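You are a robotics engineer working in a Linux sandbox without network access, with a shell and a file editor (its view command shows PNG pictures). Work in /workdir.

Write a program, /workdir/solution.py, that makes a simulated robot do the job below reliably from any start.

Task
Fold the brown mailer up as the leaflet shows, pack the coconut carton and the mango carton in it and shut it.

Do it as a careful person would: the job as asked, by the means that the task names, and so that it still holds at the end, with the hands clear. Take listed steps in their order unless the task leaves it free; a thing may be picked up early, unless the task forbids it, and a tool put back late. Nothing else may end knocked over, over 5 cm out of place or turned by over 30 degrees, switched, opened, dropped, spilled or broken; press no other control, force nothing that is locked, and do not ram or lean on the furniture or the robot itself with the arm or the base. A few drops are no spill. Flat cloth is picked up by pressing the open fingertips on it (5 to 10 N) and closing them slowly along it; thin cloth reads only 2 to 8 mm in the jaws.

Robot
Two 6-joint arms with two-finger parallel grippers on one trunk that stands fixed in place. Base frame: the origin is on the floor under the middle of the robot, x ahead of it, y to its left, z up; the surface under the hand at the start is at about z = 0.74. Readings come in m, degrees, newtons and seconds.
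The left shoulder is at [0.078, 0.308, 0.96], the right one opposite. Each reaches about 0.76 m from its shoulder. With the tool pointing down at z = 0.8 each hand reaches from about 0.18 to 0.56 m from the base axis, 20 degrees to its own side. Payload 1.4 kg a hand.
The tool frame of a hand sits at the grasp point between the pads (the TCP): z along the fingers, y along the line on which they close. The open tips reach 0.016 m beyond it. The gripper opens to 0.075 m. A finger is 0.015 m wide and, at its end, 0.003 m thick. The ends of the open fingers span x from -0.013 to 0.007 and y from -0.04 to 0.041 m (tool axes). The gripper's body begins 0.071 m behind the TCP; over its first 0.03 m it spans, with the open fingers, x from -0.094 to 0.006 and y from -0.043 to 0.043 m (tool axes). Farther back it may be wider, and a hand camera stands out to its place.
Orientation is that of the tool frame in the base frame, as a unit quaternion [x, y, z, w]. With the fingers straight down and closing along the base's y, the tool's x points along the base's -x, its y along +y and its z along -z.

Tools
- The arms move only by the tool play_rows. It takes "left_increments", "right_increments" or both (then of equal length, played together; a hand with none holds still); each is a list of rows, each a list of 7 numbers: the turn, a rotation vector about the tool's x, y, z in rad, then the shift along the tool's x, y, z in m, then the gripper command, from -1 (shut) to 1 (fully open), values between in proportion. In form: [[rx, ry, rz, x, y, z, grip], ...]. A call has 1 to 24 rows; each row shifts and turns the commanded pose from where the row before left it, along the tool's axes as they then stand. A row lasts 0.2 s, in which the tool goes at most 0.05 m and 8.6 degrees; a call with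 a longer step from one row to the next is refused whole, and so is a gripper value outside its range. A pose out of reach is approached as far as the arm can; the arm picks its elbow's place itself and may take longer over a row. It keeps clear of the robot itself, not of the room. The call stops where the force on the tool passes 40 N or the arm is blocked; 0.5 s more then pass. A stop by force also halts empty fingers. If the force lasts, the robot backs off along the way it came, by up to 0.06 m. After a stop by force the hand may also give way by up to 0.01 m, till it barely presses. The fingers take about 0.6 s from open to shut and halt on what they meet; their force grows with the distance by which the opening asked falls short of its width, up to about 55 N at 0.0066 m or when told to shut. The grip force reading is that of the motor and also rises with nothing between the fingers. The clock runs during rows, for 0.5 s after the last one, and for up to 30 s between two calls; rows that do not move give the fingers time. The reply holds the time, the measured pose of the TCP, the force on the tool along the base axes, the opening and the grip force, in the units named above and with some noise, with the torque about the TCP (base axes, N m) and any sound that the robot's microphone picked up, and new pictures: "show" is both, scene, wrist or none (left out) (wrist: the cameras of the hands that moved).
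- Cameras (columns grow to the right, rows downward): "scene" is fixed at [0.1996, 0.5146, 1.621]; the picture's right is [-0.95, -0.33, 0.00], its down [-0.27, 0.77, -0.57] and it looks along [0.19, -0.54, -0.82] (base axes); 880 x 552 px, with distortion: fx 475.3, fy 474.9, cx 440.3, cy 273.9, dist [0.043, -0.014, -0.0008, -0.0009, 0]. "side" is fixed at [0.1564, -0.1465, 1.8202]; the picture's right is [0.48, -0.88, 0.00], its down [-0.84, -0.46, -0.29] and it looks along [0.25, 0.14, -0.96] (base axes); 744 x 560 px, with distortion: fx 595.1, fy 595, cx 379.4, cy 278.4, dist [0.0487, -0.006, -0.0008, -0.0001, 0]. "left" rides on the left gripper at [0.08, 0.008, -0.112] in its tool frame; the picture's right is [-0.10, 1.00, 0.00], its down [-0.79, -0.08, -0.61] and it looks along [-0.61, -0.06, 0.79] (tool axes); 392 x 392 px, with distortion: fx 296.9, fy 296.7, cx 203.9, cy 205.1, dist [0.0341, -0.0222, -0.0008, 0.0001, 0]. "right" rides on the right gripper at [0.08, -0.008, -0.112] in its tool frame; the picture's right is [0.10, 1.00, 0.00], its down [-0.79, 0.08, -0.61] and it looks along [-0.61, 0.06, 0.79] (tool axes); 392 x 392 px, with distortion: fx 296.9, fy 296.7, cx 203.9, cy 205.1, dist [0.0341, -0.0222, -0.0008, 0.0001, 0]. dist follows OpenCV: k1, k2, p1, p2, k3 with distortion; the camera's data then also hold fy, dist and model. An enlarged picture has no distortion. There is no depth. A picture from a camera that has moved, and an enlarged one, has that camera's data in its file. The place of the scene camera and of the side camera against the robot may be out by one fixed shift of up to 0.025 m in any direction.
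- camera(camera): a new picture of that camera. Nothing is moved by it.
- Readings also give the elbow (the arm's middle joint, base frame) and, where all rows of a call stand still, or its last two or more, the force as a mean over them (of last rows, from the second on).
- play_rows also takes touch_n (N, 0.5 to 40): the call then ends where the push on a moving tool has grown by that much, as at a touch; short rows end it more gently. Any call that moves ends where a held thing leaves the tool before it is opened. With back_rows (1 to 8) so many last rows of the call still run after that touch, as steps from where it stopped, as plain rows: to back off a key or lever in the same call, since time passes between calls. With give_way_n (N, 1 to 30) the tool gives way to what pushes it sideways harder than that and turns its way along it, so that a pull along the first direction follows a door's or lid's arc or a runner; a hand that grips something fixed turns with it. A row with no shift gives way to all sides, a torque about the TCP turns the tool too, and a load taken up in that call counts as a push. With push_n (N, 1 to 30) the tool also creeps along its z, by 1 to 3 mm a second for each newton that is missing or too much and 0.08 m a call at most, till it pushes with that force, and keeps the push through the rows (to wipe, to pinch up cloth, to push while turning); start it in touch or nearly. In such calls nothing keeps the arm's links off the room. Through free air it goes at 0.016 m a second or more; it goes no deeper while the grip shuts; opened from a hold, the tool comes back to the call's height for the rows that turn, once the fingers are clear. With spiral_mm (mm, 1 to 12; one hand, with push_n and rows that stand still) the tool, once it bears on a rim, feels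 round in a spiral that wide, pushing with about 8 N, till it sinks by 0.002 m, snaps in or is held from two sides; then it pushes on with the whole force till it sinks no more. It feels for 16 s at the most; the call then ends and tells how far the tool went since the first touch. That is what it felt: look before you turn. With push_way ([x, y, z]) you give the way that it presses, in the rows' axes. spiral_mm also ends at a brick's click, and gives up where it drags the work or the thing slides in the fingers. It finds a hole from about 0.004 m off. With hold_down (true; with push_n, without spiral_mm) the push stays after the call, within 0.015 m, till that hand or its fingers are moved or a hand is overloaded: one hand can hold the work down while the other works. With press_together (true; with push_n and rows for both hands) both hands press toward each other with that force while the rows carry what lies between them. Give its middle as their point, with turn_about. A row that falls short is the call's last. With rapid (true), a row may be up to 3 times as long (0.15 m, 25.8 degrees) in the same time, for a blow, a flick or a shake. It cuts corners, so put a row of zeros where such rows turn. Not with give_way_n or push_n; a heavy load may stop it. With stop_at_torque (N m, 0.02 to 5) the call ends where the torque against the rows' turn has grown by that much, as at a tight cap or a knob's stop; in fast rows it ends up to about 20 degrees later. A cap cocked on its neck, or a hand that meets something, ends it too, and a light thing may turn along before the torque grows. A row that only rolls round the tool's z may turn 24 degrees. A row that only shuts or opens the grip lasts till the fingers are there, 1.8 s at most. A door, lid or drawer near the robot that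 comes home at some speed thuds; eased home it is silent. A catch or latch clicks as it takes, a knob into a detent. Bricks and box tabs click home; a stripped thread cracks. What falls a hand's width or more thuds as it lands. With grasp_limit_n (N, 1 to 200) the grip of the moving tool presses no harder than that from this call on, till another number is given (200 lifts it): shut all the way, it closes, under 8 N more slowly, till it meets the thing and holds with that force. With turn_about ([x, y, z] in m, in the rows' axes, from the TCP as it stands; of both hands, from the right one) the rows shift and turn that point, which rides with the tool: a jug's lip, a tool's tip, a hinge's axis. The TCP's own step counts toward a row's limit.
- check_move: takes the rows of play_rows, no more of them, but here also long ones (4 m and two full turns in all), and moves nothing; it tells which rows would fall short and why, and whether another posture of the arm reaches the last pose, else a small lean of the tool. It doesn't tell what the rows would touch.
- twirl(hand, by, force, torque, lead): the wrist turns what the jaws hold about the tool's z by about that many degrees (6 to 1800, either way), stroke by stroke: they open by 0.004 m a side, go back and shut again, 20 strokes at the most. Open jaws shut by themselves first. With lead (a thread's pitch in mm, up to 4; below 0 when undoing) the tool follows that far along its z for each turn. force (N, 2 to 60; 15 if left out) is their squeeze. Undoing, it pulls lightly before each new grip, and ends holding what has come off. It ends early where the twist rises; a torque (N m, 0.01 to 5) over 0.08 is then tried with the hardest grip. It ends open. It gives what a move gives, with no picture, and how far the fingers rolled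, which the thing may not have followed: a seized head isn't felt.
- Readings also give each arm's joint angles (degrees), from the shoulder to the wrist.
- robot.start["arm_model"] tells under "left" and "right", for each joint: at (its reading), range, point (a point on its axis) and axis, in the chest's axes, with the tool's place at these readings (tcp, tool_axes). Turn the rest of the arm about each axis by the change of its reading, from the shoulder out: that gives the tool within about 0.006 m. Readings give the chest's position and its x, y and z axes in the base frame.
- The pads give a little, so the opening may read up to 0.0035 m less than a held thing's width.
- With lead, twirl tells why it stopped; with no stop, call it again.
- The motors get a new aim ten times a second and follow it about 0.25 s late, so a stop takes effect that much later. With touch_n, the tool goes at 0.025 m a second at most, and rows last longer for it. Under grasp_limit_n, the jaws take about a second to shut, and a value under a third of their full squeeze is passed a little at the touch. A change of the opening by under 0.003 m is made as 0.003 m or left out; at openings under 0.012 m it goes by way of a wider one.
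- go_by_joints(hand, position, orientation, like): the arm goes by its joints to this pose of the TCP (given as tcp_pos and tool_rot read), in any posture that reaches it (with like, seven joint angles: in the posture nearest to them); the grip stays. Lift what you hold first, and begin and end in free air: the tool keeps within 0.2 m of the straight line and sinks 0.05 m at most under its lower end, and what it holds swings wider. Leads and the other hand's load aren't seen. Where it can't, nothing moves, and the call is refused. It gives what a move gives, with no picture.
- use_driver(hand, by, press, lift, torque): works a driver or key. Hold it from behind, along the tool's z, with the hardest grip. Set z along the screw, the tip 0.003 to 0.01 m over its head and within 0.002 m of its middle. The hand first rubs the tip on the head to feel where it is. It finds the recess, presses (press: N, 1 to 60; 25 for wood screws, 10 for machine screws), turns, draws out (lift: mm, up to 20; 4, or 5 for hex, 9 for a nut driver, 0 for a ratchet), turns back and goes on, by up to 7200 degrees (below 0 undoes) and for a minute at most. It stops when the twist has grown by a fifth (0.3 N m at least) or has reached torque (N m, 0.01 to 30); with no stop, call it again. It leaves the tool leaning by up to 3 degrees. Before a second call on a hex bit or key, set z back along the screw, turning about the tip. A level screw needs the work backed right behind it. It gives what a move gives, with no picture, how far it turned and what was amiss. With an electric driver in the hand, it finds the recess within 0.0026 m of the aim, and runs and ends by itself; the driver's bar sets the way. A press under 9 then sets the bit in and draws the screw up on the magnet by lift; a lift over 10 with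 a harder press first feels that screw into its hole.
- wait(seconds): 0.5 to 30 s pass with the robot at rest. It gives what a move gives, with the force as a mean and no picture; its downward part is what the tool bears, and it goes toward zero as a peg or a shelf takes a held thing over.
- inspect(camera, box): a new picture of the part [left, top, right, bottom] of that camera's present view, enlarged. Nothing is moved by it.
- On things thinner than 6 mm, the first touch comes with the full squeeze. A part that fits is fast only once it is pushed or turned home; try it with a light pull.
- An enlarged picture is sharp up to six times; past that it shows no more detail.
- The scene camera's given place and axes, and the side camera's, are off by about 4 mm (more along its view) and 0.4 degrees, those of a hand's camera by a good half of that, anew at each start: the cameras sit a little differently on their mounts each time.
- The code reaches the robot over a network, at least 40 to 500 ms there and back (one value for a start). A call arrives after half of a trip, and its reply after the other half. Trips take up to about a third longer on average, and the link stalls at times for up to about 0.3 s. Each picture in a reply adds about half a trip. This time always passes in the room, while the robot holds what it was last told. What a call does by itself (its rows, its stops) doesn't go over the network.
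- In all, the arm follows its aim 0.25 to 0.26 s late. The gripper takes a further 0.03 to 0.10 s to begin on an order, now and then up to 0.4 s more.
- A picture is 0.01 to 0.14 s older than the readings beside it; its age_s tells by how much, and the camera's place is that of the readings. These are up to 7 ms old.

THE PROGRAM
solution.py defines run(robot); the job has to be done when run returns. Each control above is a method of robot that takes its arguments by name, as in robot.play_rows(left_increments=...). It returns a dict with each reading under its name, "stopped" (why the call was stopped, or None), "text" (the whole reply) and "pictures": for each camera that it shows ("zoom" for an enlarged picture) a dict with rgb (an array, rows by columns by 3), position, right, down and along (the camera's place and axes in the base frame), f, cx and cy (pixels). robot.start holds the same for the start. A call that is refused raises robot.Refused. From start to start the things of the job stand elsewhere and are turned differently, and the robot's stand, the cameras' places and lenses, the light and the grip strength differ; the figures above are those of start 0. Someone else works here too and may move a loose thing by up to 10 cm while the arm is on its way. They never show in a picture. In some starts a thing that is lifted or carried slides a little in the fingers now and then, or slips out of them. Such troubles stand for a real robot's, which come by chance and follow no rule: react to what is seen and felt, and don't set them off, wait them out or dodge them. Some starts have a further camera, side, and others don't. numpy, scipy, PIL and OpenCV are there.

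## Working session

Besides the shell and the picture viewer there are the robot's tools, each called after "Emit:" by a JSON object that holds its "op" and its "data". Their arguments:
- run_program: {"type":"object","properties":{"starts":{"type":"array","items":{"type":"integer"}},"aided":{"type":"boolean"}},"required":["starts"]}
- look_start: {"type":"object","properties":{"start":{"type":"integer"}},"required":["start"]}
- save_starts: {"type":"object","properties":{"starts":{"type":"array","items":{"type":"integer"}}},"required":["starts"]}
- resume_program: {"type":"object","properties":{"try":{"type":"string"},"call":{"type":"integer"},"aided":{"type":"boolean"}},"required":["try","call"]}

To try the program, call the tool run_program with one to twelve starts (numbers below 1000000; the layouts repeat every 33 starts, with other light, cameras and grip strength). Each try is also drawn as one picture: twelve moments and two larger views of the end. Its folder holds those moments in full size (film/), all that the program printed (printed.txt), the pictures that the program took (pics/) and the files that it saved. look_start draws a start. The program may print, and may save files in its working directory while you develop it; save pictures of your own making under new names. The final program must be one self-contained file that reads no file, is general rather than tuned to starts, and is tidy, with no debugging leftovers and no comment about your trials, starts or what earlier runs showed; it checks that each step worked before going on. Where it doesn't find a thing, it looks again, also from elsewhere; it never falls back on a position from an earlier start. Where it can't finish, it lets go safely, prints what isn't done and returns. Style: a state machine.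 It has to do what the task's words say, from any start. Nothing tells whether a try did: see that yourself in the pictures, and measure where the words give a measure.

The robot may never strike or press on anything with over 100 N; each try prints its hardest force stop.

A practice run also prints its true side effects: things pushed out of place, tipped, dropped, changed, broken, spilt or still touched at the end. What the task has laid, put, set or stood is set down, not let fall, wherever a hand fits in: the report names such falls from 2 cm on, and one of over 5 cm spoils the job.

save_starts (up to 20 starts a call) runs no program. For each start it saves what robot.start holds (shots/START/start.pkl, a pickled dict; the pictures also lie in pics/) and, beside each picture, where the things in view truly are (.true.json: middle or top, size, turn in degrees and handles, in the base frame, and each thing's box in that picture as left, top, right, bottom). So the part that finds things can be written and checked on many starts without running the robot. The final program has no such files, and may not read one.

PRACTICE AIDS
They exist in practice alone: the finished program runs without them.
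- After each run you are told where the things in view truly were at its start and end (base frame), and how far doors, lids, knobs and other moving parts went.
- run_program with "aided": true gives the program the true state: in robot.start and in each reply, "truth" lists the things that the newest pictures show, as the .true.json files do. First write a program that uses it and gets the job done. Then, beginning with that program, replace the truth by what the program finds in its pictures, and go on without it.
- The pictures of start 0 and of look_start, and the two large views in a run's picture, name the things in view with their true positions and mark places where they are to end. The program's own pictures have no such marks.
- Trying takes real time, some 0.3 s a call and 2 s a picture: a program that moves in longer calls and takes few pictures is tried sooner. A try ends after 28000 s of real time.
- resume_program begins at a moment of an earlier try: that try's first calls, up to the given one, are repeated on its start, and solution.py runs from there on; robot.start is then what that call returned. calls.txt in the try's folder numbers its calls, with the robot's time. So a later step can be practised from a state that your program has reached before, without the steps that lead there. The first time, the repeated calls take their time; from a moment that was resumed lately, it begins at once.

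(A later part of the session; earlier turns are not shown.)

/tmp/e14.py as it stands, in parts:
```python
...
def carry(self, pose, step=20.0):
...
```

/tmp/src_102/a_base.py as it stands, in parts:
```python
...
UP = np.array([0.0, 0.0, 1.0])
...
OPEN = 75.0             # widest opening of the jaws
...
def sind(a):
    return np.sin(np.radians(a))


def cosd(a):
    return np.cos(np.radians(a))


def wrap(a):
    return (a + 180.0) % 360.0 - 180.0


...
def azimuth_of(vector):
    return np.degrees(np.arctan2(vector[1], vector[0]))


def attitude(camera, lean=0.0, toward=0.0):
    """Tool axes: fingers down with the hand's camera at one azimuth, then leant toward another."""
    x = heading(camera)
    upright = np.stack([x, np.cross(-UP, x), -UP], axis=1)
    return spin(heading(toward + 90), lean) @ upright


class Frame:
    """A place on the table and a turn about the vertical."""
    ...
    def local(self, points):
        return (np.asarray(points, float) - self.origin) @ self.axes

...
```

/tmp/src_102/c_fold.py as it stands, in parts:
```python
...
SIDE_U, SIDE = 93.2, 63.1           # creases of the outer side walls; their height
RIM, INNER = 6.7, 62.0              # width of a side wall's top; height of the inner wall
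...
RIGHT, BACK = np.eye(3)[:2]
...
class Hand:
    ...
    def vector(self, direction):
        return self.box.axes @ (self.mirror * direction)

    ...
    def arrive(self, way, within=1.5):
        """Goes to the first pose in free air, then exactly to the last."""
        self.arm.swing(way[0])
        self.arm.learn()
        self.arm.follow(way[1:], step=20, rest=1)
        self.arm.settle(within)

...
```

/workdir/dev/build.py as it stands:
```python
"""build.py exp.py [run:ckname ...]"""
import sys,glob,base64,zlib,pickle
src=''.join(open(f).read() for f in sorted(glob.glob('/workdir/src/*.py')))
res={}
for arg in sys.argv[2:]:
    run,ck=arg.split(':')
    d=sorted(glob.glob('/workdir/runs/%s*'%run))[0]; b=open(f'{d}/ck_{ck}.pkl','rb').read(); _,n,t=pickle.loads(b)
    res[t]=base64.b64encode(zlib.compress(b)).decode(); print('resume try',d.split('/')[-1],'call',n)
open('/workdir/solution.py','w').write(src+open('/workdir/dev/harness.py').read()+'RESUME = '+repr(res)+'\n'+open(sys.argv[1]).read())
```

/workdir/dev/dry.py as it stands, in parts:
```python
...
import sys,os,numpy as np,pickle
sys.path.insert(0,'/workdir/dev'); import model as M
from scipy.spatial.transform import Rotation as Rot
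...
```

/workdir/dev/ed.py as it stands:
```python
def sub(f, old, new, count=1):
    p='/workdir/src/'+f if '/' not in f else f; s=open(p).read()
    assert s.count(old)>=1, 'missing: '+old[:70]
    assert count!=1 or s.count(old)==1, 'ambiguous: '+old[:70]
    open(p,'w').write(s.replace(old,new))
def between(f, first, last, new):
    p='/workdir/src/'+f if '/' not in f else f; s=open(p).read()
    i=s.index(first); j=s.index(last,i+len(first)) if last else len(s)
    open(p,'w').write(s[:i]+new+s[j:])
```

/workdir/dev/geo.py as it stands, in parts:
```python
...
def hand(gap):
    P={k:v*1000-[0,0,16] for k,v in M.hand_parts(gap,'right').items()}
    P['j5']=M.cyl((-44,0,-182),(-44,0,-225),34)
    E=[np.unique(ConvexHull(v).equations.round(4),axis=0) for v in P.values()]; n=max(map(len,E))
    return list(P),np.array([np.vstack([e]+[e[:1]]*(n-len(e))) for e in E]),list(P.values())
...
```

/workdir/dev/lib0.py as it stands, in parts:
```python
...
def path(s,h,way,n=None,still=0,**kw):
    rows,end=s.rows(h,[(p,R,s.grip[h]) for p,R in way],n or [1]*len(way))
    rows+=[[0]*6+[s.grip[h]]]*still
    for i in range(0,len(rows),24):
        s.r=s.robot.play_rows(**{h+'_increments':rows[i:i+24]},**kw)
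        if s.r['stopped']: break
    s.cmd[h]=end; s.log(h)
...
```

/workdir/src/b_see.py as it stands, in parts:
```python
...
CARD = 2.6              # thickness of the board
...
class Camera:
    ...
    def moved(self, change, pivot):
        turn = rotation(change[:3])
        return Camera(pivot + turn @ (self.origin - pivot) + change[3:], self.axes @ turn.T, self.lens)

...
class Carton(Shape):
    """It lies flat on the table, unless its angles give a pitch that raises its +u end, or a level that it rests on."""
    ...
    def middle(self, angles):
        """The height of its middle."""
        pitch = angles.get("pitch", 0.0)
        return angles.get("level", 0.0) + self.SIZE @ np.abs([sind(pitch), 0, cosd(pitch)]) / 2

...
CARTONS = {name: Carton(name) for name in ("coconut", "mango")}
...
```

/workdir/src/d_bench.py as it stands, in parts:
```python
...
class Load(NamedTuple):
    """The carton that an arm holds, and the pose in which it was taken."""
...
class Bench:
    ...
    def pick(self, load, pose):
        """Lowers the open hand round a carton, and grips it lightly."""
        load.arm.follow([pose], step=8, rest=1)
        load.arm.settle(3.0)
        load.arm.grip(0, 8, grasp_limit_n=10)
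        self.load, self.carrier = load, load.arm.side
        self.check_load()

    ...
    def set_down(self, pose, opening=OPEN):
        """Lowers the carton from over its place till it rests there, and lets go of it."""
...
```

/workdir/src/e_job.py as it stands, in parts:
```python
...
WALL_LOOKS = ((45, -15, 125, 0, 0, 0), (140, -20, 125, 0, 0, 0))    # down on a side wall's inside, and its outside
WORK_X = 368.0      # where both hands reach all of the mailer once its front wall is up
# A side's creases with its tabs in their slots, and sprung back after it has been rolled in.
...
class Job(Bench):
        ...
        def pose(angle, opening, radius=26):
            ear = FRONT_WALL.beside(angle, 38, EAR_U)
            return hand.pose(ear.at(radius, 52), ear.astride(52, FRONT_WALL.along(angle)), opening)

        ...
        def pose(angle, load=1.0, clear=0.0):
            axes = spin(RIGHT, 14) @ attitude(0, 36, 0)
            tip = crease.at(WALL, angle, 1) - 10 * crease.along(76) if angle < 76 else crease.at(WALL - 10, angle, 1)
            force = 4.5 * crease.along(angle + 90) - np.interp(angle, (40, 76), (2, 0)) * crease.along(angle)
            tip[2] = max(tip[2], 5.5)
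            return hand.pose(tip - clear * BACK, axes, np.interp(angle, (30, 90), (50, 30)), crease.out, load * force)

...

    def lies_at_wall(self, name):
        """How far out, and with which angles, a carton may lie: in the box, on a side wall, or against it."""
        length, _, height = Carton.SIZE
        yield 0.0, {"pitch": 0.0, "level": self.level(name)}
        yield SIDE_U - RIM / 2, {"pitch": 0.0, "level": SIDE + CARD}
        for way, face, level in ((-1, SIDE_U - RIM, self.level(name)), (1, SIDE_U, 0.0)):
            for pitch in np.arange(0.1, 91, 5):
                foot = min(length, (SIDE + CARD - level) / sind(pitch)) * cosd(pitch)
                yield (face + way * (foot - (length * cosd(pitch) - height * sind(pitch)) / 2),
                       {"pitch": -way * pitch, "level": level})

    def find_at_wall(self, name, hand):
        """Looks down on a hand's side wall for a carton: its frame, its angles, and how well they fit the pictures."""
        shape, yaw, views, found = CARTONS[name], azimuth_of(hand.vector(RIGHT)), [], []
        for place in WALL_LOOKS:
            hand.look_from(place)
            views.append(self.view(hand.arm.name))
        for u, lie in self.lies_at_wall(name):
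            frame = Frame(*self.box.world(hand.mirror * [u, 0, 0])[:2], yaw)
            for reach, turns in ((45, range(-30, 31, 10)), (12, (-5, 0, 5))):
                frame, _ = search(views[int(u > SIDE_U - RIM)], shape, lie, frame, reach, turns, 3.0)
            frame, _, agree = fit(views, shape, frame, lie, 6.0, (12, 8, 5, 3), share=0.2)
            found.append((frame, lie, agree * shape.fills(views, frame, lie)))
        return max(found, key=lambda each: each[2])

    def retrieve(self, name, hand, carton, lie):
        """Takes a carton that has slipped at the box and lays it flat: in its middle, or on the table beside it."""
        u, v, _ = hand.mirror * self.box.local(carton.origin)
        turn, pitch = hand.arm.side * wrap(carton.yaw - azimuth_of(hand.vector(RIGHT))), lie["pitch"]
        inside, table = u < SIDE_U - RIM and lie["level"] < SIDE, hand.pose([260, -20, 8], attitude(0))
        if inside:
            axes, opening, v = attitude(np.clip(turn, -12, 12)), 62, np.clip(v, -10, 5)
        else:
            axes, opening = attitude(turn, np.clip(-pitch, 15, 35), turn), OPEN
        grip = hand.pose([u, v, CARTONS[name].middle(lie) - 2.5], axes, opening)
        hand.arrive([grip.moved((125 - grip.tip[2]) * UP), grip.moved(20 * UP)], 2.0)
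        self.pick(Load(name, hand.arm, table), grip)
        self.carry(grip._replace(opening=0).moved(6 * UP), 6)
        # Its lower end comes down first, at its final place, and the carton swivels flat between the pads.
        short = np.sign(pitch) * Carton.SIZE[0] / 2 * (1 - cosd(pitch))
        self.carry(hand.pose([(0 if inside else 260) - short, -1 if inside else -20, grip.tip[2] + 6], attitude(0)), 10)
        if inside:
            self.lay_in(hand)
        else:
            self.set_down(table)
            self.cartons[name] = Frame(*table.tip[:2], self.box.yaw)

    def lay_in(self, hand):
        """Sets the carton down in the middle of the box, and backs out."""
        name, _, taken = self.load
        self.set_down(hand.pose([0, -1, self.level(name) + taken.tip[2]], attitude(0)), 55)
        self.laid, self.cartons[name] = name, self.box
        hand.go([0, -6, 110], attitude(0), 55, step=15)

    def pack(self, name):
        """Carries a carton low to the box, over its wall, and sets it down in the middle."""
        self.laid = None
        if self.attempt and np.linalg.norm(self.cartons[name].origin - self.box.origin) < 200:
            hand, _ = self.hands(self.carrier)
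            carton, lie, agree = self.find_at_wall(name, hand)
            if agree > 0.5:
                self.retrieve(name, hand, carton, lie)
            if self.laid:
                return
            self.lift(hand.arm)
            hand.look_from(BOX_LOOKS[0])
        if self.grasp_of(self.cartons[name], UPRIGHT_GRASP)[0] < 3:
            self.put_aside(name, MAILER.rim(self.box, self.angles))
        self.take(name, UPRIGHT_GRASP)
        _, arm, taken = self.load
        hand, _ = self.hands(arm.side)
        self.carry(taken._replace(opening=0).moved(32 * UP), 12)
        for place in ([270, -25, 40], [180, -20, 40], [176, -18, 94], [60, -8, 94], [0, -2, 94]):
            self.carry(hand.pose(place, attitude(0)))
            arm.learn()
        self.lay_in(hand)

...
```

```bash
cd /workdir && cat > /tmp/p7.py <<'EOF'
import sys; sys.path.insert(0,'/workdir/dev')
from ed import *
between('e_job.py','    def lies_at_wall(','    def find_at_wall(','''    def lies_at_wall(self, name):
        """How far out, and with which angles, a carton may lie: flat in, on or by the box, or leaning on its side."""
        length, _, height = Carton.SIZE
        for u, level in ((0.0, self.level(name)), (SIDE_U - RIM / 2, SIDE + CARD), (SIDE_U + 75, 0.0)):
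            yield u, {"pitch": 0.0, "level": level}
        for way, face, level in ((-1, SIDE_U - RIM, self.level(name)), (1, SIDE_U, 0.0)):
            for pitch in range(15, 91, 5):
                foot = min(length, (SIDE + CARD - level) / sind(pitch)) * cosd(pitch)
                yield (face + way * (foot - (length * cosd(pitch) - height * sind(pitch)) / 2),
                       {"pitch": -way * pitch, "level": level})

''')
sub('e_job.py','''            carton, lie, agree = self.find_at_wall(name, hand)
            if agree > 0.5:''','''            carton, lie, likeness = self.find_at_wall(name, hand)
            if likeness > 0.38:''')
EOF
python /tmp/p7.py; python /tmp/wall.py 600 874 806
```

```text
105 575_wall coconut [-116.  -14.] z50 p-55 a0.87 | true [-114.  -15.   51.] 58 3.4s
105 619_wall coconut [-69. -12.] z55 p60 a0.60 | true [-69. -12.  56.] 62 2.9s
105 640_wall coconut [-69. -12.] z55 p60 a0.57 | true [-69. -11.  55.] 62 2.9s
105 683_wall coconut [3. 2.] z13 p0 a0.87 | true [ 3.  1. 13.] 0 3.0s
105 750_wall coconut [-56. -11.] z48 p45 a0.77 | true [-55. -11.  49.] 46 3.2s
105 806_wall mango [ 90. -37.] z78 p85 a0.10 | true [ 98. -97.  10.] 0 3.1s
105 841_wall mango [ 86. -68.] z63 p35 a0.16 | true [ 98. -97.  10.] 0 3.3s
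105 877_wall mango [ 92. -38.] z78 p85 a0.15 | true [ 99. -97.  10.] 0 3.3s
106 600_wall mango [172. -13.] z10 p0 a0.52 | true [175. -13.  10.] 0 2.7s
106 633_wall mango [126. -11.] z48 p-50 a0.92 | true [125. -10.  47.] 48 2.6s
106 684_wall mango [ 90. -11.] z76 p0 a0.63 | true [ 89. -11.  77.] 3 2.7s
106 722_wall mango [ 88. -11.] z76 p0 a0.50 | true [ 88. -11.  77.] 3 2.6s
106 760_wall mango [ 88. -11.] z76 p0 a0.59 | true [ 88. -11.  77.] 3 2.7s
106 798_wall mango [ 88. -11.] z76 p0 a0.55 | true [ 88. -11.  77.] 3 2.6s
106 836_wall mango [ 88. -12.] z76 p0 a0.53 | true [ 88. -11.  77.] 3 2.7s
106 874_wall mango [85. -8.] z76 p0 a0.48 | true [85. -9. 77.] 3 2.9s
```

```bash
cd /workdir && sed -i 's/^PLAN = .*/PLAN = {"cocon": [], "mango": [88, 70, 45, 10]}/' /tmp/e14.py && python dev/build.py /tmp/e14.py 103_start732438:18 103_start889504:18 103_start189389:18 103_start732455:18
```

```text
resume try 103_start732438 call 544
resume try 103_start889504 call 494
resume try 103_start189389 call 489
resume try 103_start732455 call 481
```

Emit:
{"op": "resume_program", "data": {"try": "103_start732438", "call": 544, "aided": true}}

```text
start 732438: the program ran to its end; ended at 1754 s after 307 calls; force stops 0; side effects: none; picture: runs/107_start732438/film.png
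truly, at the start (base frame, m): brown mailer middle [0.466, -0.097, 0.741], turned -122.0 degrees; coconut carton middle [0.612, 0.204, 0.75], turned -109.0 degrees; brown mailer inside top [0.469, -0.099, 0.743], turned -122.0 degrees; mango carton middle [0.536, -0.446, 0.75], turned -73.0 degrees; brown mailer right inner wall middle [0.363, -0.262, 0.741], turned to 0.0 degrees (shut 90.0, open 0.0); brown mailer right wall top middle [0.382, -0.233, 0.741], turned to 0.0 degrees (shut 90.0, open 0.0); brown mailer right outer wall middle [0.4, -0.204, 0.741], turned to -0.0 degrees (shut 90.0, open 0.0)
truly, at the end (base frame, m): brown mailer middle [0.478, 0.103, 0.741], turned -75.0 degrees; coconut carton middle [0.48, 0.099, 0.753], turned -76.0 degrees; brown mailer inside top [0.482, 0.104, 0.743], turned -75.0 degrees; mango carton middle [0.476, 0.082, 0.774], turned 125.0 degrees; brown mailer left lid wing middle [0.503, 0.218, 0.86], turned to 1.0 degrees (shut 90.0, open 0.0); brown mailer left wall top middle [0.455, 0.19, 0.805], turned to 89.7 degrees (shut 90.0, open 0.0); brown mailer tuck flap middle [0.502, 0.109, 0.923], turned to 68.5 degrees (shut 90.0, open 0.0); brown mailer right lid wing middle [0.556, 0.015, 0.86], turned to 0.0 degrees (shut 90.0, open 0.0); brown mailer right wall top middle [0.501, 0.016, 0.805], turned to 86.8 degrees (shut 90.0, open 0.0); brown mailer left outer wall middle [0.454, 0.193, 0.773], turned to 89.6 degrees (shut 90.0, open 0.0); brown mailer left inner wall middle [0.456, 0.187, 0.774], turned to 89.7 degrees (shut 90.0, open 0.0); brown mailer lid middle [0.53, 0.117, 0.859], turned to 1.6 degrees (shut 90.0, open 0.0); brown mailer right outer wall middle [0.502, 0.012, 0.773], turned to 89.6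 degrees (shut 90.0, open 0.0); brown mailer right inner wall middle [0.5, 0.019, 0.774], turned to 92.5 degrees (shut 90.0, open 0.0); brown mailer front wall middle [0.423, 0.089, 0.773], turned to 90.5 degrees (shut 90.0, open 0.0); brown mailer back wall middle [0.532, 0.117, 0.773], turned to 90.6 degrees (shut 90.0, open 0.0)
truly, parts that move: brown mailer right inner wall turns from 90 (shut) to 0 (open) degrees: 0 at the start, 0 to 92.5 on the way, 92.5 at the end; brown mailer right wall top turns from 90 (shut) to 0 (open) degrees: 0 at the start, 0 to 87.6 on the way, 86.8 at the end; brown mailer right outer wall turns from 90 (shut) to 0 (open) degrees: -0 at the start, -0 to 89.6 on the way, 89.6 at the end; brown mailer left wall top turns from 90 (shut) to 0 (open) degrees: 89.9 at the start, 89.7 to 89.9 on the way, 89.7 at the end; brown mailer left lid wing turns from 90 (shut) to 0 (open) degrees: 0.6 at the start, 0.5 to 1 on the way, 1 at the end; brown mailer left front ear turns from 90 (shut) to 0 (open) degrees: 89.5 at the start, 89.5 to 89.5 on the way, 89.5 at the end; brown mailer right lid wing turns from 90 (shut) to 0 (open) degrees: 0 at the start, 0 to 0 on the way, 0 at the end; brown mailer left outer wall turns from 90 (shut) to 0 (open) degrees: 89.6 at the start, 89.6 to 89.6 on the way, 89.6 at the end
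```

```bash
cd /workdir && cut -c1-200 runs/107_start732438/log.txt | head -90
```

```text
18 pack the coconut carton #544 1203s
  took coconut left (0, 0) gap 45.2
  look L [391 7 -87] off -1 1 -0.4 a0.64  
  -> uvz [-0. -7. 13.] yaw -2 tilt 0 z [0.743, 0.764]
19 pack the mango carton #570 1256s
  took mango right (0, 0) gap 45.2
  DROP at 88
  TROUBLE the mango carton isn't in the hand #591
  look R [392 6 -87] off 1 0 0.4 a0.66  
  -> uvz [ 68. -12.  64.] yaw 1 tilt 36 z [0.764, 0.845]
19 pack the mango carton (again) #601 1325s
  at wall mango [ 71. -12.] z 63 yaw 0 {'pitch': 35, 'level': 24} a0.57 | true uvz [ 68. -12.  64.] yaw 1 tilt 36 z [0.764, 0.845] 3s
  TROUBLE something is in the right hand's way #611
  look R [394 6 -86] off 0 1 0.2 a0.65  
  -> uvz [60. -2. 62.] yaw 1 tilt 32 z [0.764, 0.839]
19 pack the mango carton (again) #623 1360s
  at wall mango [63. -2.] z 60 yaw -1 {'pitch': 30, 'level': 24} a0.74 | true uvz [60. -2. 62.] yaw 1 tilt 32 z [0.764, 0.839] 3s
  TROUBLE something is in the right hand's way #633
  look R [396 6 -85] off 1 1 0.2 a0.61  
  -> uvz [54.  6. 60.] yaw 0 tilt 29 z [0.764, 0.835]
19 pack the mango carton (again) #645 1396s
  at wall mango [55.  6.] z 60 yaw 0 {'pitch': 30, 'level': 24} a0.70 | true uvz [54.  6. 60.] yaw 0 tilt 29 z [0.764, 0.835] 3s
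  TROUBLE something is in the right hand's way #656
  look R [399 6 -85] off -0 1 -0.1 a0.64  
  -> uvz [53.  9. 59.] yaw 1 tilt 29 z [0.764, 0.834]
19 pack the mango carton (again) #668 1433s
  at wall mango [55. 10.] z 60 yaw -1 {'pitch': 30, 'level': 24} a0.75 | true uvz [53.  9. 59.] yaw 1 tilt 29 z [0.764, 0.834] 3s
  TROUBLE something is in the right hand's way #678
  look R [403 7 -86] off 1 1 0.1 a0.62  
  -> uvz [53.  9. 59.] yaw 1 tilt 29 z [0.764, 0.834]
19 pack the mango carton (again) #690 1468s
  at wall mango [54. 10.] z 60 yaw -1 {'pitch': 30, 'level': 24} a0.81 | true uvz [53.  9. 59.] yaw 1 tilt 29 z [0.764, 0.834] 3s
  TROUBLE something is in the right hand's way #700
  look R [408 8 -85] off 1 1 -0.3 a0.63  
  -> uvz [52.  9. 59.] yaw 1 tilt 28 z [0.764, 0.834]
19 pack the mango carton (again) #712 1503s
  at wall mango [53.  8.] z 60 yaw 1 {'pitch': 30, 'level': 24} a0.74 | true uvz [52.  9. 59.] yaw 1 tilt 28 z [0.764, 0.834] 4s
  TROUBLE something is in the right hand's way #722
  look R [412 7 -84] off 0 1 0.1 a0.61  
  -> uvz [51.  9. 59.] yaw 0 tilt 28 z [0.764, 0.833]
19 pack the mango carton (again) #734 1540s
  at wall mango [53.  9.] z 60 yaw -1 {'pitch': 30, 'level': 24} a0.75 | true uvz [51.  9. 59.] yaw 0 tilt 28 z [0.764, 0.833] 3s
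  TROUBLE something is in the right hand's way #746
  look R [418 8 -85] off 1 1 -0.3 a0.63  
  -> uvz [50.  8. 58.] yaw 1 tilt 28 z [0.764, 0.833]
19 pack the mango carton (again) #758 1577s
  at wall mango [51.  9.] z 56 yaw 0 {'pitch': 25, 'level': 24} a0.78 | true uvz [50.  8. 58.] yaw 1 tilt 28 z [0.764, 0.833] 3s
  retrieved mango uvz [-0. -5. 34.] yaw 2 tilt 0 z [0.764, 0.785]
  look R [444 -4 -92] off 1 1 0.1 a0.64 *tuck=0/30 
  look R [444 -4 -92] off 1 1 0.1 a0.64 *tuck=0/30 
  -> uvz [10. -8. 34.] yaw 21 tilt 0 z [0.764, 0.785]
#791 1634s r tip 1 8 125 |e 1 9 -2 |F 4 -2 2 |g 58 right hand out of reach, approached as far as the arm can: row 6 (row 6: joint 4 at its end (1 is at the shoulder); short by 0.006 m and 1.0 degrees)
  (taking out) the mango carton isn't in the hand
  TROUBLE the mango carton isn't in the hand #799
#802 1654s r tip 4 1 133 |e -2 7 -57 |F -0 1 -0 |g 32 right hand out of reach, approached as far as the arm can: row 3 (row 3: joint 4 at its end (1 is at the shoulder); short by 0.015 m and 0.0 degre
19 pack the mango carton (again) #809 1665s
  at wall mango [-27.  46.] z 34 yaw -6 {'pitch': 0, 'level': 24} a0.04 | true uvz [-111.   26.   34.] yaw 36 tilt 0 z [0.764, 0.785] 3s
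  TROUBLE the mango carton isn't to be seen #837
  look R [477 99 -77] off 2 1 -1.1 a0.63 *tuck=0/68 
  look R [477 99 -77] off 2 1 -1.1 a0.63 *tuck=0/68 
  -> uvz [20. -9. 34.] yaw 22 tilt 0 z [0.764, 0.785]
```

```bash
cd /workdir && awk '/^#(60[2-9]|61[0-7]|62[4-9]|63[0-9]|75[89]|76[0-9]|77[0-9]|78[0-3]) /' runs/107_start732438/full.txt | sed -E 's/ (back|be[LR]|fe[LR]|front|in[LR]|out[LR]|top[LR])=[-0-9]+//g' | cut -c1-150; awk '/^#(61[6-9]|62[0-5]|64[0-9]|65[0-4]) /' runs/105_start732438/full.txt | sed -E 's/ (back|be[LR]|fe[LR]|front|in[LR]|out[LR]|top[LR])=[-0-9]+//g' | cut -c1-150
```

```text
#602 1329s r tip 45 -16 127 |e 0 -1 2 |F 1 -3 -0 |g 75  [394 10 1 -86/0]
#604 1332s r tip 141 -19 125 |e 1 1 0 |F -2 3 -1 |g 75  [394 10 1 -86/0]
#606 1336s r tip 72 -8 126 |e 1 2 1 |F 1 -2 -1 |g 62  [394 10 1 -86/0]
#607 1338s r tip 70 -9 82 |e -1 1 1 |F -0 -2 1 |g 62  [394 10 1 -86/0]
#608 1339s r tip 61 4 66 |e -10 14 5 |F 1 -0 3 |g 62  [396 9 2 -85/0] lid=-3
#609 1340s r tip 60 5 65 |e -11 15 5 |F 2 -1 2 |g 62  [396 9 2 -85/0] lid=-3
#610 1342s r tip 60 5 65 |e -11 15 4 |F 1 0 3 |g 62  [396 9 1 -85/0] lid=-3
#611 1343s r tip 60 5 64 |e -11 15 4 |F -0 1 3 |g 62  [396 9 1 -85/0] lid=-3
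#612 1344s r tip 60 5 65 |e -11 15 5 |F 2 -1 4 |g 62  [396 9 2 -85/0] lid=-3
#613 1346s r tip 60 5 66 |e -11 15 5 |F 2 -1 3 |g 62  [396 9 2 -85/0] lid=-3
#614 1348s r tip 71 -9 159 |e -0 1 -1 |F 0 1 -1 |g 62  [396 9 1 -85/0]
#615 1350s r tip 201 -32 168 |e 1 -2 -2 |F 0 2 0 |g 75  [396 9 1 -85/0]
#616 1351s l tip -204 -29 168 |e -2 1 -2 |F -1 -0 -0 |g 75  [396 9 1 -85/0]
#617 1353s l tip -204 -29 168 |e -2 1 -2 |F 1 -0 -0 |g 75  [396 9 1 -85/0]
#624 1364s r tip 44 -17 126 |e -1 -2 1 |F 3 -3 -1 |g 75  [396 9 1 -85/0]
#626 1367s r tip 140 -21 125 |e -0 -1 -0 |F -2 2 -0 |g 75  [396 9 1 -85/0]
#628 1372s r tip 64 -3 124 |e 0 -2 -1 |F 2 -3 1 |g 62  [396 9 1 -85/0]
#629 1373s r tip 62 -1 77 |e -1 1 0 |F 0 -0 1 |g 62  [396 9 1 -85/0]
#630 1375s r tip 53 14 64 |e -11 16 7 |F 2 -2 4 |g 62  [396 10 5 -85/3] lid=-3 tuck=9
#631 1376s r tip 52 14 64 |e -11 16 7 |F 1 -0 4 |g 62  [396 10 5 -85/4] lid=-2 tuck=9
#632 1377s r tip 52 15 63 |e -11 16 6 |F 1 -0 4 |g 62  [396 10 6 -85/4] lid=-2 tuck=10
#633 1378s r tip 52 14 62 |e -11 16 5 |F 1 -1 5 |g 62  [397 10 6 -85/4] lid=-2 tuck=10
#634 1379s r tip 51 17 64 |e -12 18 6 |F 2 -1 3 |g 62  [397 10 6 -85/5] lid=-2 tuck=11
#635 1381s r tip 51 17 64 |e -12 18 7 |F 2 -2 3 |g 62  [397 10 6 -85/4] lid=-2 tuck=10
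#636 1383s r tip 64 -1 158 |e 1 1 1 |F 0 -1 -1 |g 62  [397 10 1 -85/0]
#637 1386s r tip 202 -29 170 |e 2 1 -0 |F -1 2 1 |g 73  [397 10 1 -85/0]
#638 1387s l tip -202 -30 169 |e -1 -2 -1 |F -0 -1 -0 |g 75  [397 10 1 -85/0]
#639 1388s l tip -202 -30 169 |e -1 -2 -1 |F -1 1 0 |g 75  [397 10 1 -85/0]
#759 1581s r tip 45 -15 125 |e 0 -0 0 |F 3 -4 0 |g 75  [420 12 1 -84/0]
#761 1583s r tip 141 -17 124 |e 1 3 -1 |F -1 3 0 |g 75  [420 12 1 -84/0]
#763 1588s r tip 49 6 126 |e -1 1 1 |F 3 -3 1 |g 62  [420 12 1 -84/0]
#764 1590s r tip 48 8 75 |e -3 3 1 |F -0 1 1 |g 62  [420 12 3 -84/1] lid=-2 tuck=4
#765 1591s r tip 50 8 74 |e -1 3 0 |F 0 -2 0 |g 62  [420 12 3 -84/1] lid=-2 tuck=4
#766 1592s r tip 49 6 74 |e -2 1 1 |F -1 0 3 |g 62  [420 12 2 -84/1] lid=-3 tuck=3
#767 1593s r tip 51 7 74 |e 0 2 0 |F -1 0 3 |g 62  [420 12 2 -84/1] lid=-3 tuck=3
#768 1595s r tip 40 24 60 |e -11 19 7 |F 1 -0 5 |g 62  [421 12 12 -84/10] lid=4 tuck=15
#769 1596s r tip 39 25 59 |e -11 20 6 |F 2 -0 4 |g 62  [422 13 14 -84/13] lid=5 tuck=20
#770 1597s r tip 52 4 51 |e 1 -1 -3 |F -1 1 2 |g 62  [422 13 14 -84/13] lid=-3
#771 1599s r tip 53 2 53 |e 2 -3 0 |F 1 -2 1 |g 62  [422 13 14 -84/13] lid=-3
#772 1602s r tip 53 0 53 |e 3 -5 -1 |F 0 -1 -0 |g 48  [422 13 14 -84/13] lid=-4
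#773 1604s r tip 55 -2 57 |e 4 -7 -2 |F -1 1 -2 |g 48  [422 13 15 -84/14]
#774 1606s r tip 0 -7 59 |e 5 -6 -0 |F 2 -2 2 |g 48  [417 21 33 -87/17] lid=-3
#775 1608s r tip 2 -4 59 |e 2 -3 -1 |F -2 4 1 |g 47  [417 21 33 -87/17] lid=-3
#776 1609s r tip 2 -2 60 |e 2 -1 0 |F -1 1 -0 |g 47  [418 21 34 -87/18]
#777 1611s r tip -0 -2 38 |e -0 -1 -4 |F 2 -3 -0 |g 45  [428 21 1 -102/0] lid=-3
#778 1613s r tip 2 -4 26 |e 2 -3 -2 |F -0 2 2 |g 45  [429 21 1 -103/0] lid=-2
#779 1614s r tip 2 -3 25 |e 2 -2 -3 |F -1 4 3 |g 55  [426 21 1 -103/0] lid=-3
#780 1616s r tip 2 -7 107 |e 2 -1 -3 |F 0 0 -0 |g 55  [426 21 1 -104/0] tuck=35
#782 1620s r tip 202 -34 169 |e 2 -4 -1 |F -0 2 -0 |g 75  [446 0 1 -92/0] tuck=30
#616 1362s l tip -139 -20 126 |e 1 -0 1 |F -1 -3 0 |g 75  [393 6 1 -89/0]
#618 1364s l tip -45 -17 128 |e 0 -2 3 |F -2 -2 -0 |g 75  [393 6 1 -89/0]
#620 1367s l tip -70 -9 130 |e -1 1 -0 |F 3 3 0 |g 62  [393 6 1 -89/0]
#621 1368s l tip -66 -9 75 |e 3 1 3 |F -1 -1 2 |g 62  [393 6 2 -89/0]
#622 1370s l tip -66 -5 73 |e 3 5 1 |F 1 1 2 |g 62  [393 6 2 -89/0] lid=-2
#623 1371s l tip -65 -6 74 |e 4 4 1 |F -1 -1 1 |g 62  [393 6 2 -89/0] lid=-2
#624 1372s l tip -65 -6 72 |e 4 4 -0 |F 1 0 2 |g 62  [393 6 2 -89/0] lid=-2
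#625 1373s r tip 197 -29 170 |e -2 1 0 |F -1 -0 -1 |g 74  [393 6 2 -89/0] lid=-2
#641 1398s l tip -69 -12 131 |e 0 -2 1 |F 2 3 -0 |g 62  [393 6 1 -89/0]
#642 1400s l tip -68 -10 75 |e 2 0 2 |F 0 -0 1 |g 62  [393 6 2 -89/0] lid=-2
#643 1401s l tip -68 -8 72 |e 1 2 0 |F -2 -2 0 |g 62  [393 6 2 -89/1] lid=-3
#644 1402s l tip -70 -11 72 |e -1 -1 -1 |F -1 -1 -1 |g 62  [394 6 2 -89/1] lid=-3
#645 1404s l tip -71 -12 52 |e -2 -2 -0 |F -1 -1 1 |g 62  [395 6 3 -88/2] lid=-3
#646 1408s l tip -71 -10 50 |e -1 -0 -2 |F -2 -3 -0 |g 46  [398 4 3 -87/1] lid=-3
#647 1409s l tip -73 -11 57 |e -3 -1 -1 |F 1 1 -1 |g 46  [398 4 3 -87/1] lid=-2
#648 1412s l tip 22 -2 57 |e -5 -1 -1 |F 0 3 2 |g 45  [401 0 1 -85/0]
#649 1414s l tip -3 -1 39 |e -3 -0 -0 |F 2 2 -0 |g 45  [401 0 1 -85/0]
#650 1415s l tip 5 -0 39 |e 5 1 0 |F -3 -1 0 |g 45  [401 0 1 -85/0]
#651 1416s l tip -1 -2 38 |e -1 -1 -0 |F -1 -1 -0 |g 45  [401 0 1 -85/0]
#652 1418s l tip -1 -2 22 |e -1 -1 1 |F -1 0 1 |g 45  [401 0 1 -85/0]
#653 1420s l tip -2 -2 12 |e -2 -1 5 |F 1 0 11 |g 46  [401 0 1 -85/0]
#654 1422s l tip -1 -1 14 |e -1 0 7 |F 0 -1 -0 |g 55  [398 -1 1 -86/0] lid=-2
```

```bash
cd /workdir && cat > /tmp/p8.py <<'EOF'
import sys; sys.path.insert(0,'/workdir/dev')
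from ed import *
between('e_job.py','    def retrieve(','    def lay_in(','''    def retrieve(self, name, hand, carton, lie):
        """Takes a carton that has slipped at the box and lays it flat: in its middle, or on the table beside it."""
        u, v, _ = hand.mirror * self.box.local(carton.origin)
        turn, pitch = hand.arm.side * wrap(carton.yaw - azimuth_of(hand.vector(RIGHT))), lie["pitch"]
        inside, table = u < SIDE_U - RIM and lie["level"] < SIDE, hand.pose(BESIDE_BOX, attitude(0))
        if inside:
            # Only in the box's middle does the wrist of an upright hand pass the tuck flap.
            u, tilt = (u, 13) if pitch else (0, 0)
            axes, opening, v, goal = attitude(np.clip(turn, -12, 12), tilt, 270), 62, np.clip(v, -11, 8), (0, -2)
        else:
            axes, opening, goal = attitude(turn, np.clip(-pitch, 20, 35), turn), OPEN, BESIDE_BOX
        grip = hand.pose([u, v, CARTONS[name].middle(lie) - 2.5], axes, opening)
        hand.arrive([grip.moved((125 - grip.tip[2]) * UP), grip.moved(20 * UP)], 2.0)
        self.pick(Load(name, hand.arm, table), grip)
        self.carry(grip._replace(opening=0).moved(6 * UP), 6)
        # Its lower end comes down first, at its final place, and the carton swivels flat between the pads.
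        short = np.sign(pitch) * Carton.SIZE[0] / 2 * (1 - cosd(pitch))
        self.carry(hand.pose([goal[0] - short, goal[1], grip.tip[2] + 6], axes), 10)
        if inside:
            self.lay_in(hand)
        else:
            self.set_down(table)
            self.cartons[name] = Frame(*table.tip[:2], self.box.yaw)

''')
sub('e_job.py','''WORK_X = 368.0 ''','''BESIDE_BOX = (260, -20, 8)      # where a hand holds a carton that lies clear of the box
WORK_X = 368.0 ''')
EOF
python /tmp/p8.py; sed -i 's/^PLAN = .*/PLAN = {"cocon": [], "mango": [82, 65, 45, 10]}/' /tmp/e14.py && python dev/build.py /tmp/e14.py 103_start732438:18 103_start889504:18 103_start189389:18 103_start732455:18
```

```text
resume try 103_start732438 call 544
resume try 103_start889504 call 494
resume try 103_start189389 call 489
resume try 103_start732455 call 481
```

Emit:
{"op": "resume_program", "data": {"try": "103_start732438", "call": 544, "aided": true}}

```text
start 732438: the program ran to its end; ended at 1837 s after 313 calls; force stops 0; side effects: mango carton was dropped, not set down; mango carton was let fall 5 cm into its place; picture: runs/108_start732438/film.png
truly, at the start (base frame, m): brown mailer middle [0.466, -0.097, 0.741], turned -122.0 degrees; coconut carton middle [0.612, 0.204, 0.75], turned -109.0 degrees; brown mailer inside top [0.469, -0.099, 0.743], turned -122.0 degrees; mango carton middle [0.536, -0.446, 0.75], turned -73.0 degrees; brown mailer right inner wall middle [0.363, -0.262, 0.741], turned to 0.0 degrees (shut 90.0, open 0.0); brown mailer right wall top middle [0.382, -0.233, 0.741], turned to 0.0 degrees (shut 90.0, open 0.0); brown mailer right outer wall middle [0.4, -0.204, 0.741], turned to -0.0 degrees (shut 90.0,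 open 0.0)
truly, at the end (base frame, m): brown mailer middle [0.408, 0.004, 0.741], turned -95.0 degrees; coconut carton middle [0.402, 0.004, 0.753], turned -96.0 degrees; brown mailer inside top [0.412, 0.003, 0.743], turned -95.0 degrees; mango carton middle [0.405, -0.006, 0.774], turned 87.0 degrees; brown mailer right wall top middle [0.401, -0.086, 0.805], turned to 87.5 degrees (shut 90.0, open 0.0); brown mailer right lid wing middle [0.459, -0.106, 0.86], turned to 0.0 degrees (shut 90.0, open 0.0); brown mailer left lid wing middle [0.475, 0.104, 0.86], turned to 0.5 degrees (shut 90.0, open 0.0); brown mailer right outer wall middle [0.401, -0.09, 0.773], turned to 89.6 degrees (shut 90.0, open 0.0); brown mailer right inner wall middle [0.401, -0.082, 0.774], turned to 91.8 degrees (shut 90.0, open 0.0); brown mailer left wall top middle [0.416, 0.094, 0.805], turned to 89.9 degrees (shut 90.0, open 0.0); brown mailer right back ear middle [0.433, -0.089, 0.772], turned to 89.5 degrees (shut 90.0, open 0.0); brown mailer left outer wall middle [0.416, 0.097, 0.773], turned to 89.6 degrees (shut 90.0, open 0.0); brown mailer left inner wall middle [0.415, 0.09, 0.774], turned to 89.5 degrees (shut 90.0, open 0.0); brown mailer left back ear middle [0.447, 0.091, 0.772], turned to 89.5 degrees (shut 90.0, open 0.0); brown mailer tuck flap middle [0.47, -0.001, 0.942], turned to -1.0 degrees (shut 90.0, open 0.0); brown mailer lid middle [0.467, -0.001, 0.859], turned to -1.3 degrees (shut 90.0, open 0.0)
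truly, parts that move: brown mailer right inner wall turns from 90 (shut) to 0 (open) degrees: 0 at the start, 0 to 91.8 on the way, 91.8 at the end; brown mailer right wall top turns from 90 (shut) to 0 (open) degrees: 0 at the start, 0 to 87.6 on the way, 87.5 at the end; brown mailer right outer wall turns from 90 (shut) to 0 (open) degrees: -0 at the start, -0 to 89.6 on the way, 89.6 at the end; brown mailer left wall top turns from 90 (shut) to 0 (open) degrees: 89.9 at the start, 89.9 to 89.9 on the way, 89.9 at the end; brown mailer left lid wing turns from 90 (shut) to 0 (open) degrees: 0.6 at the start, 0.5 to 0.6 on the way, 0.5 at the end; brown mailer left front ear turns from 90 (shut) to 0 (open) degrees: 89.5 at the start, 89.5 to 89.5 on the way, 89.5 at the end; brown mailer right lid wing turns from 90 (shut) to 0 (open) degrees: 0 at the start, 0 to 0 on the way, 0 at the end; brown mailer left outer wall turns from 90 (shut) to 0 (open) degrees: 89.6 at the start, 89.6 to 89.6 on the way, 89.6 at the end
```

```bash
cd /workdir && cut -c1-200 runs/108_start732438/log.txt | head -90
```

```text
18 pack the coconut carton #544 1203s
  took coconut left (0, 0) gap 45.2
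  look L [391 9 -87] off -2 3 -0.8 a0.49!  
  -> uvz [ 5. -5. 13.] yaw -2 tilt 0 z [0.743, 0.764]
19 pack the mango carton #568 1254s
  took mango right (0, 0) gap 45.2
  DROP at 82
  TROUBLE the mango carton isn't in the hand #586
  look R [393 5 -87] off 0 -0 0.2 a0.65  
  -> uvz [ 59. -19.  61.] yaw 3 tilt 31 z [0.764, 0.839]
19 pack the mango carton (again) #596 1324s
  at wall mango [ 59. -19.] z 60 yaw 3 {'pitch': 30, 'level': 24} a0.62 | true uvz [ 59. -19.  61.] yaw 3 tilt 31 z [0.764, 0.839] 4s
  retrieved mango uvz [-3. -4. 34.] yaw 1 tilt 0 z [0.764, 0.785]
  look R [396 4 -89] off 0 2 0.4 a0.65  
  -> uvz [-5. -7. 34.] yaw 3 tilt 0 z [0.764, 0.785]
  look R [398 2 -91] off 1 1 -0.1 a0.64  
19 pack the mango carton (again) #636 1398s
  took mango right (0, 0) gap 45.2
  DROP at 65
  TROUBLE the mango carton isn't in the hand #654
  look R [398 1 -91] off 0 1 0.4 a0.61  
  -> uvz [61. -9. 62.] yaw 2 tilt 32 z [0.764, 0.84]
19 pack the mango carton (again) #664 1465s
  at wall mango [60. -8.] z 60 yaw 0 {'pitch': 30, 'level': 24} a0.66 | true uvz [61. -9. 62.] yaw 2 tilt 32 z [0.764, 0.84] 4s
#676 1491s r tip 2 1 61 |e 2 2 1 |F 0 -0 -0 |g 25 STOP stopped in row 1 (right hand): the held thing left the tool; the comma  [400 5 1 -90/0] back=89 beL=90 beR=90 feL=90 front=90 inL=90 inR=92 outL=
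  TROUBLE the mango carton isn't in the hand #677
  look R [398 2 -91] off -1 1 0.2 a0.67  
  -> uvz [12. -8. 34.] yaw 0 tilt 0 z [0.764, 0.785]
19 pack the mango carton (again) #691 1513s
  at wall mango [10. -9.] z 34 yaw 0 {'pitch': 0, 'level': 24} a0.53 | true uvz [12. -8. 34.] yaw 0 tilt 0 z [0.764, 0.785] 4s
  retrieved mango uvz [11.  1. 34.] yaw 0 tilt 0 z [0.764, 0.785]
  look R [401 1 -92] off 0 1 0.1 a0.65  
  -> uvz [10. -2. 34.] yaw 1 tilt 0 z [0.764, 0.785]
  look R [403 -1 -94] off 1 -0 0.0 a0.69  
19 pack the mango carton (again) #731 1587s
  took mango right (0, 0) gap 45.2
  DROP at 45
  TROUBLE the mango carton isn't in the hand #750
#753 1639s r tip -2 1 170 |e -2 3 -20 |F 3 -3 -1 |g 32 right hand out of reach, approached as far as the arm can: row 6 (row 6: joint 4 at its end (1 is at the shoulder); short by 0.006 m and 0.0 degr
  look R [402 -0 -94] off 1 0 0.2 a0.62  
  -> uvz [45. -5. 57.] yaw 2 tilt 26 z [0.764, 0.83]
19 pack the mango carton (again) #762 1657s
  at wall mango [43. -4.] z 56 yaw 1 {'pitch': 25, 'level': 24} a0.83 | true uvz [44. -4. 57.] yaw 2 tilt 26 z [0.764, 0.83] 3s
  retrieved mango uvz [-1. -1. 34.] yaw 1 tilt 0 z [0.764, 0.785]
  look R [405 1 -94] off 1 1 0.1 a0.66  
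  -> uvz [ 1. -3. 34.] yaw 1 tilt 0 z [0.764, 0.785]
  look R [406 -0 -95] off 1 0 0.1 a0.67  
19 pack the mango carton (again) #805 1734s
  took mango right (0, 0) gap 45.2
  DROP at 10
  TROUBLE the mango carton isn't in the hand #823
#826 1780s r tip -0 -1 169 |e -0 1 -21 |F 2 -2 -1 |g 32 right hand out of reach, approached as far as the arm can: row 6 (row 6: joint 4 at its end (1 is at the shoulder); short by 0.008 m and 0.0 deg
  look R [404 0 -94] off 0 1 0.2 a0.63  
  -> uvz [13. -1. 34.] yaw 0 tilt 0 z [0.764, 0.785]
19 pack the mango carton (again) #835 1798s
  at wall mango [12. -1.] z 34 yaw -0 {'pitch': 0, 'level': 24} a0.57 | true uvz [13. -1. 34.] yaw 0 tilt 0 z [0.764, 0.785] 3s
  retrieved mango uvz [11. -1. 34.] yaw 1 tilt 0 z [0.764, 0.785]
  look R [406 -0 -95] off 1 0 0.2 a0.66  
  -> uvz [11. -3. 34.] yaw 2 tilt 0 z [0.764, 0.785]
```

```bash
cd /workdir && cat src/*.py > solution.py && awk 'length>120{print FILENAME": "FNR}' solution.py; python -m pyflakes solution.py 2>/dev/null; python -c "import ast;ast.parse(open('solution.py').read())"; rm -rf /tmp/src_109; cp -r src /tmp/src_109; cp solution.py /tmp/solution_109.py; diff /tmp/solution_093.py solution.py | grep -c '^[<>]'; sed -n '/# ---- the cartons/,/# ---- the lid/p' src/e_job.py
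```

```text
144
    # ---- the cartons

    def level(self, name):
        """The height on which a carton is to lie in the box."""
        return CARD + Carton.SIZE[2] * list(CARTONS).index(name)

    def lies_at_wall(self, name):
        """How far out, and with which angles, a carton may lie: flat in, on or by the box, or leaning on its side."""
        length, _, height = Carton.SIZE
        for u, level in ((0.0, self.level(name)), (SIDE_U - RIM / 2, SIDE + CARD), (SIDE_U + 75, 0.0)):
            yield u, {"pitch": 0.0, "level": level}
        for way, face, level in ((-1, SIDE_U - RIM, self.level(name)), (1, SIDE_U, 0.0)):
            for pitch in range(15, 91, 5):
                foot = min(length, (SIDE + CARD - level) / sind(pitch)) * cosd(pitch)
                yield (face + way * (foot - (length * cosd(pitch) - height * sind(pitch)) / 2),
                       {"pitch": -way * pitch, "level": level})

    def find_at_wall(self, name, hand):
        """Looks down on a hand's side wall for a carton: its frame, its angles, and how well they fit the pictures."""
        shape, yaw, views, found = CARTONS[name], azimuth_of(hand.vector(RIGHT)), [], []
        for place in WALL_LOOKS:
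            hand.look_from(place)
            views.append(self.view(hand.arm.name))
        for u, lie in self.lies_at_wall(name):
            frame = Frame(*self.box.world(hand.mirror * [u, 0, 0])[:2], yaw)
            for reach, turns in ((45, range(-30, 31, 10)), (12, (-5, 0, 5))):
                frame, _ = search(views[int(u > SIDE_U - RIM)], shape, lie, frame, reach, turns, 3.0)
            frame, _, agree = fit(views, shape, frame, lie, 6.0, (12, 8, 5, 3), share=0.2)
            found.append((frame, lie, agree * shape.fills(views, frame, lie)))
        return max(found, key=lambda each: each[2])

    def retrieve(self, name, hand, carton, lie):
        """Takes a carton that has slipped at the box and lays it flat: in its middle, or on the table beside it."""
        u, v, _ = hand.mirror * self.box.local(carton.origin)
        turn, pitch = hand.arm.side * wrap(carton.yaw - azimuth_of(hand.vector(RIGHT))), lie["pitch"]
        inside, table = u < SIDE_U - RIM and lie["level"] < SIDE, hand.pose(BESIDE_BOX, attitude(0))
        if inside:
            # Only in the box's middle does the wrist of an upright hand pass the tuck flap.
            u, tilt = (u, 13) if pitch else (0, 0)
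            axes, opening, v, goal = attitude(np.clip(turn, -12, 12), tilt, 270), 62, np.clip(v, -11, 8), (0, -2)
        else:
            axes, opening, goal = attitude(turn, np.clip(-pitch, 20, 35), turn), OPEN, BESIDE_BOX
        grip = hand.pose([u, v, CARTONS[name].middle(lie) - 2.5], axes, opening)
        hand.arrive([grip.moved((125 - grip.tip[2]) * UP), grip.moved(20 * UP)], 2.0)
        self.pick(Load(name, hand.arm, table), grip)
        self.carry(grip._replace(opening=0).moved(6 * UP), 6)
        # Its lower end comes down first, at its final place, and the carton swivels flat between the pads.
        short = np.sign(pitch) * Carton.SIZE[0] / 2 * (1 - cosd(pitch))
        self.carry(hand.pose([goal[0] - short, goal[1], grip.tip[2] + 6], axes), 10)
        if inside:
            self.lay_in(hand)
        else:
            self.set_down(table)
            self.cartons[name] = Frame(*table.tip[:2], self.box.yaw)

    def lay_in(self, hand):
        """Sets the carton down in the middle of the box, and backs out."""
        name, _, taken = self.load
        self.set_down(hand.pose([0, -1, self.level(name) + taken.tip[2]], attitude(0)), 55)
        self.laid, self.cartons[name] = name, self.box
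        hand.go([0, -6, 110], attitude(0), 55, step=15)

    def pack(self, name):
        """Carries a carton low to the box, over its wall, and sets it down in the middle."""
        self.laid = None
        if self.attempt and np.linalg.norm(self.cartons[name].origin - self.box.origin) < 200:
            hand, _ = self.hands(self.carrier)
            carton, lie, likeness = self.find_at_wall(name, hand)
            if likeness > 0.38:
                self.retrieve(name, hand, carton, lie)
            if self.laid:
                return
            self.lift(hand.arm)
            hand.look_from(BOX_LOOKS[0])
        if self.grasp_of(self.cartons[name], UPRIGHT_GRASP)[0] < 3:
            self.put_aside(name, MAILER.rim(self.box, self.angles))
        self.take(name, UPRIGHT_GRASP)
        _, arm, taken = self.load
        hand, _ = self.hands(arm.side)
        self.carry(taken._replace(opening=0).moved(32 * UP), 12)
        for place in ([270, -25, 40], [180, -20, 40], [176, -18, 94], [60, -8, 94], [0, -2, 94]):
            self.carry(hand.pose(place, attitude(0)))
            arm.learn()
        self.lay_in(hand)

    def is_packed(self, name):
        """Tells whether enough of a carton's colour, against that of the wall, shows in the box's mouth."""
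        side, shares = self.carrier, []
        u, v = np.mgrid[-80:81:4, -48:49:4]
        grids = np.stack([u, v, 0 * u + WALL], -1), np.stack([0 * u + side * SIDE_U, v, WALL / 2 + u / 3.5], -1)
        for view in self.look(side, {}):
            mouth, wall = (view.sample(view.likeness[name], view.camera.project(self.box.world(grid)))
                           for grid in grids)
            shares.append((mouth > np.median(wall) + 0.6).mean())
        return np.mean(shares) > 0.05 and (self.laid == name or self.attempt > 2)

    # ---- the lid
```

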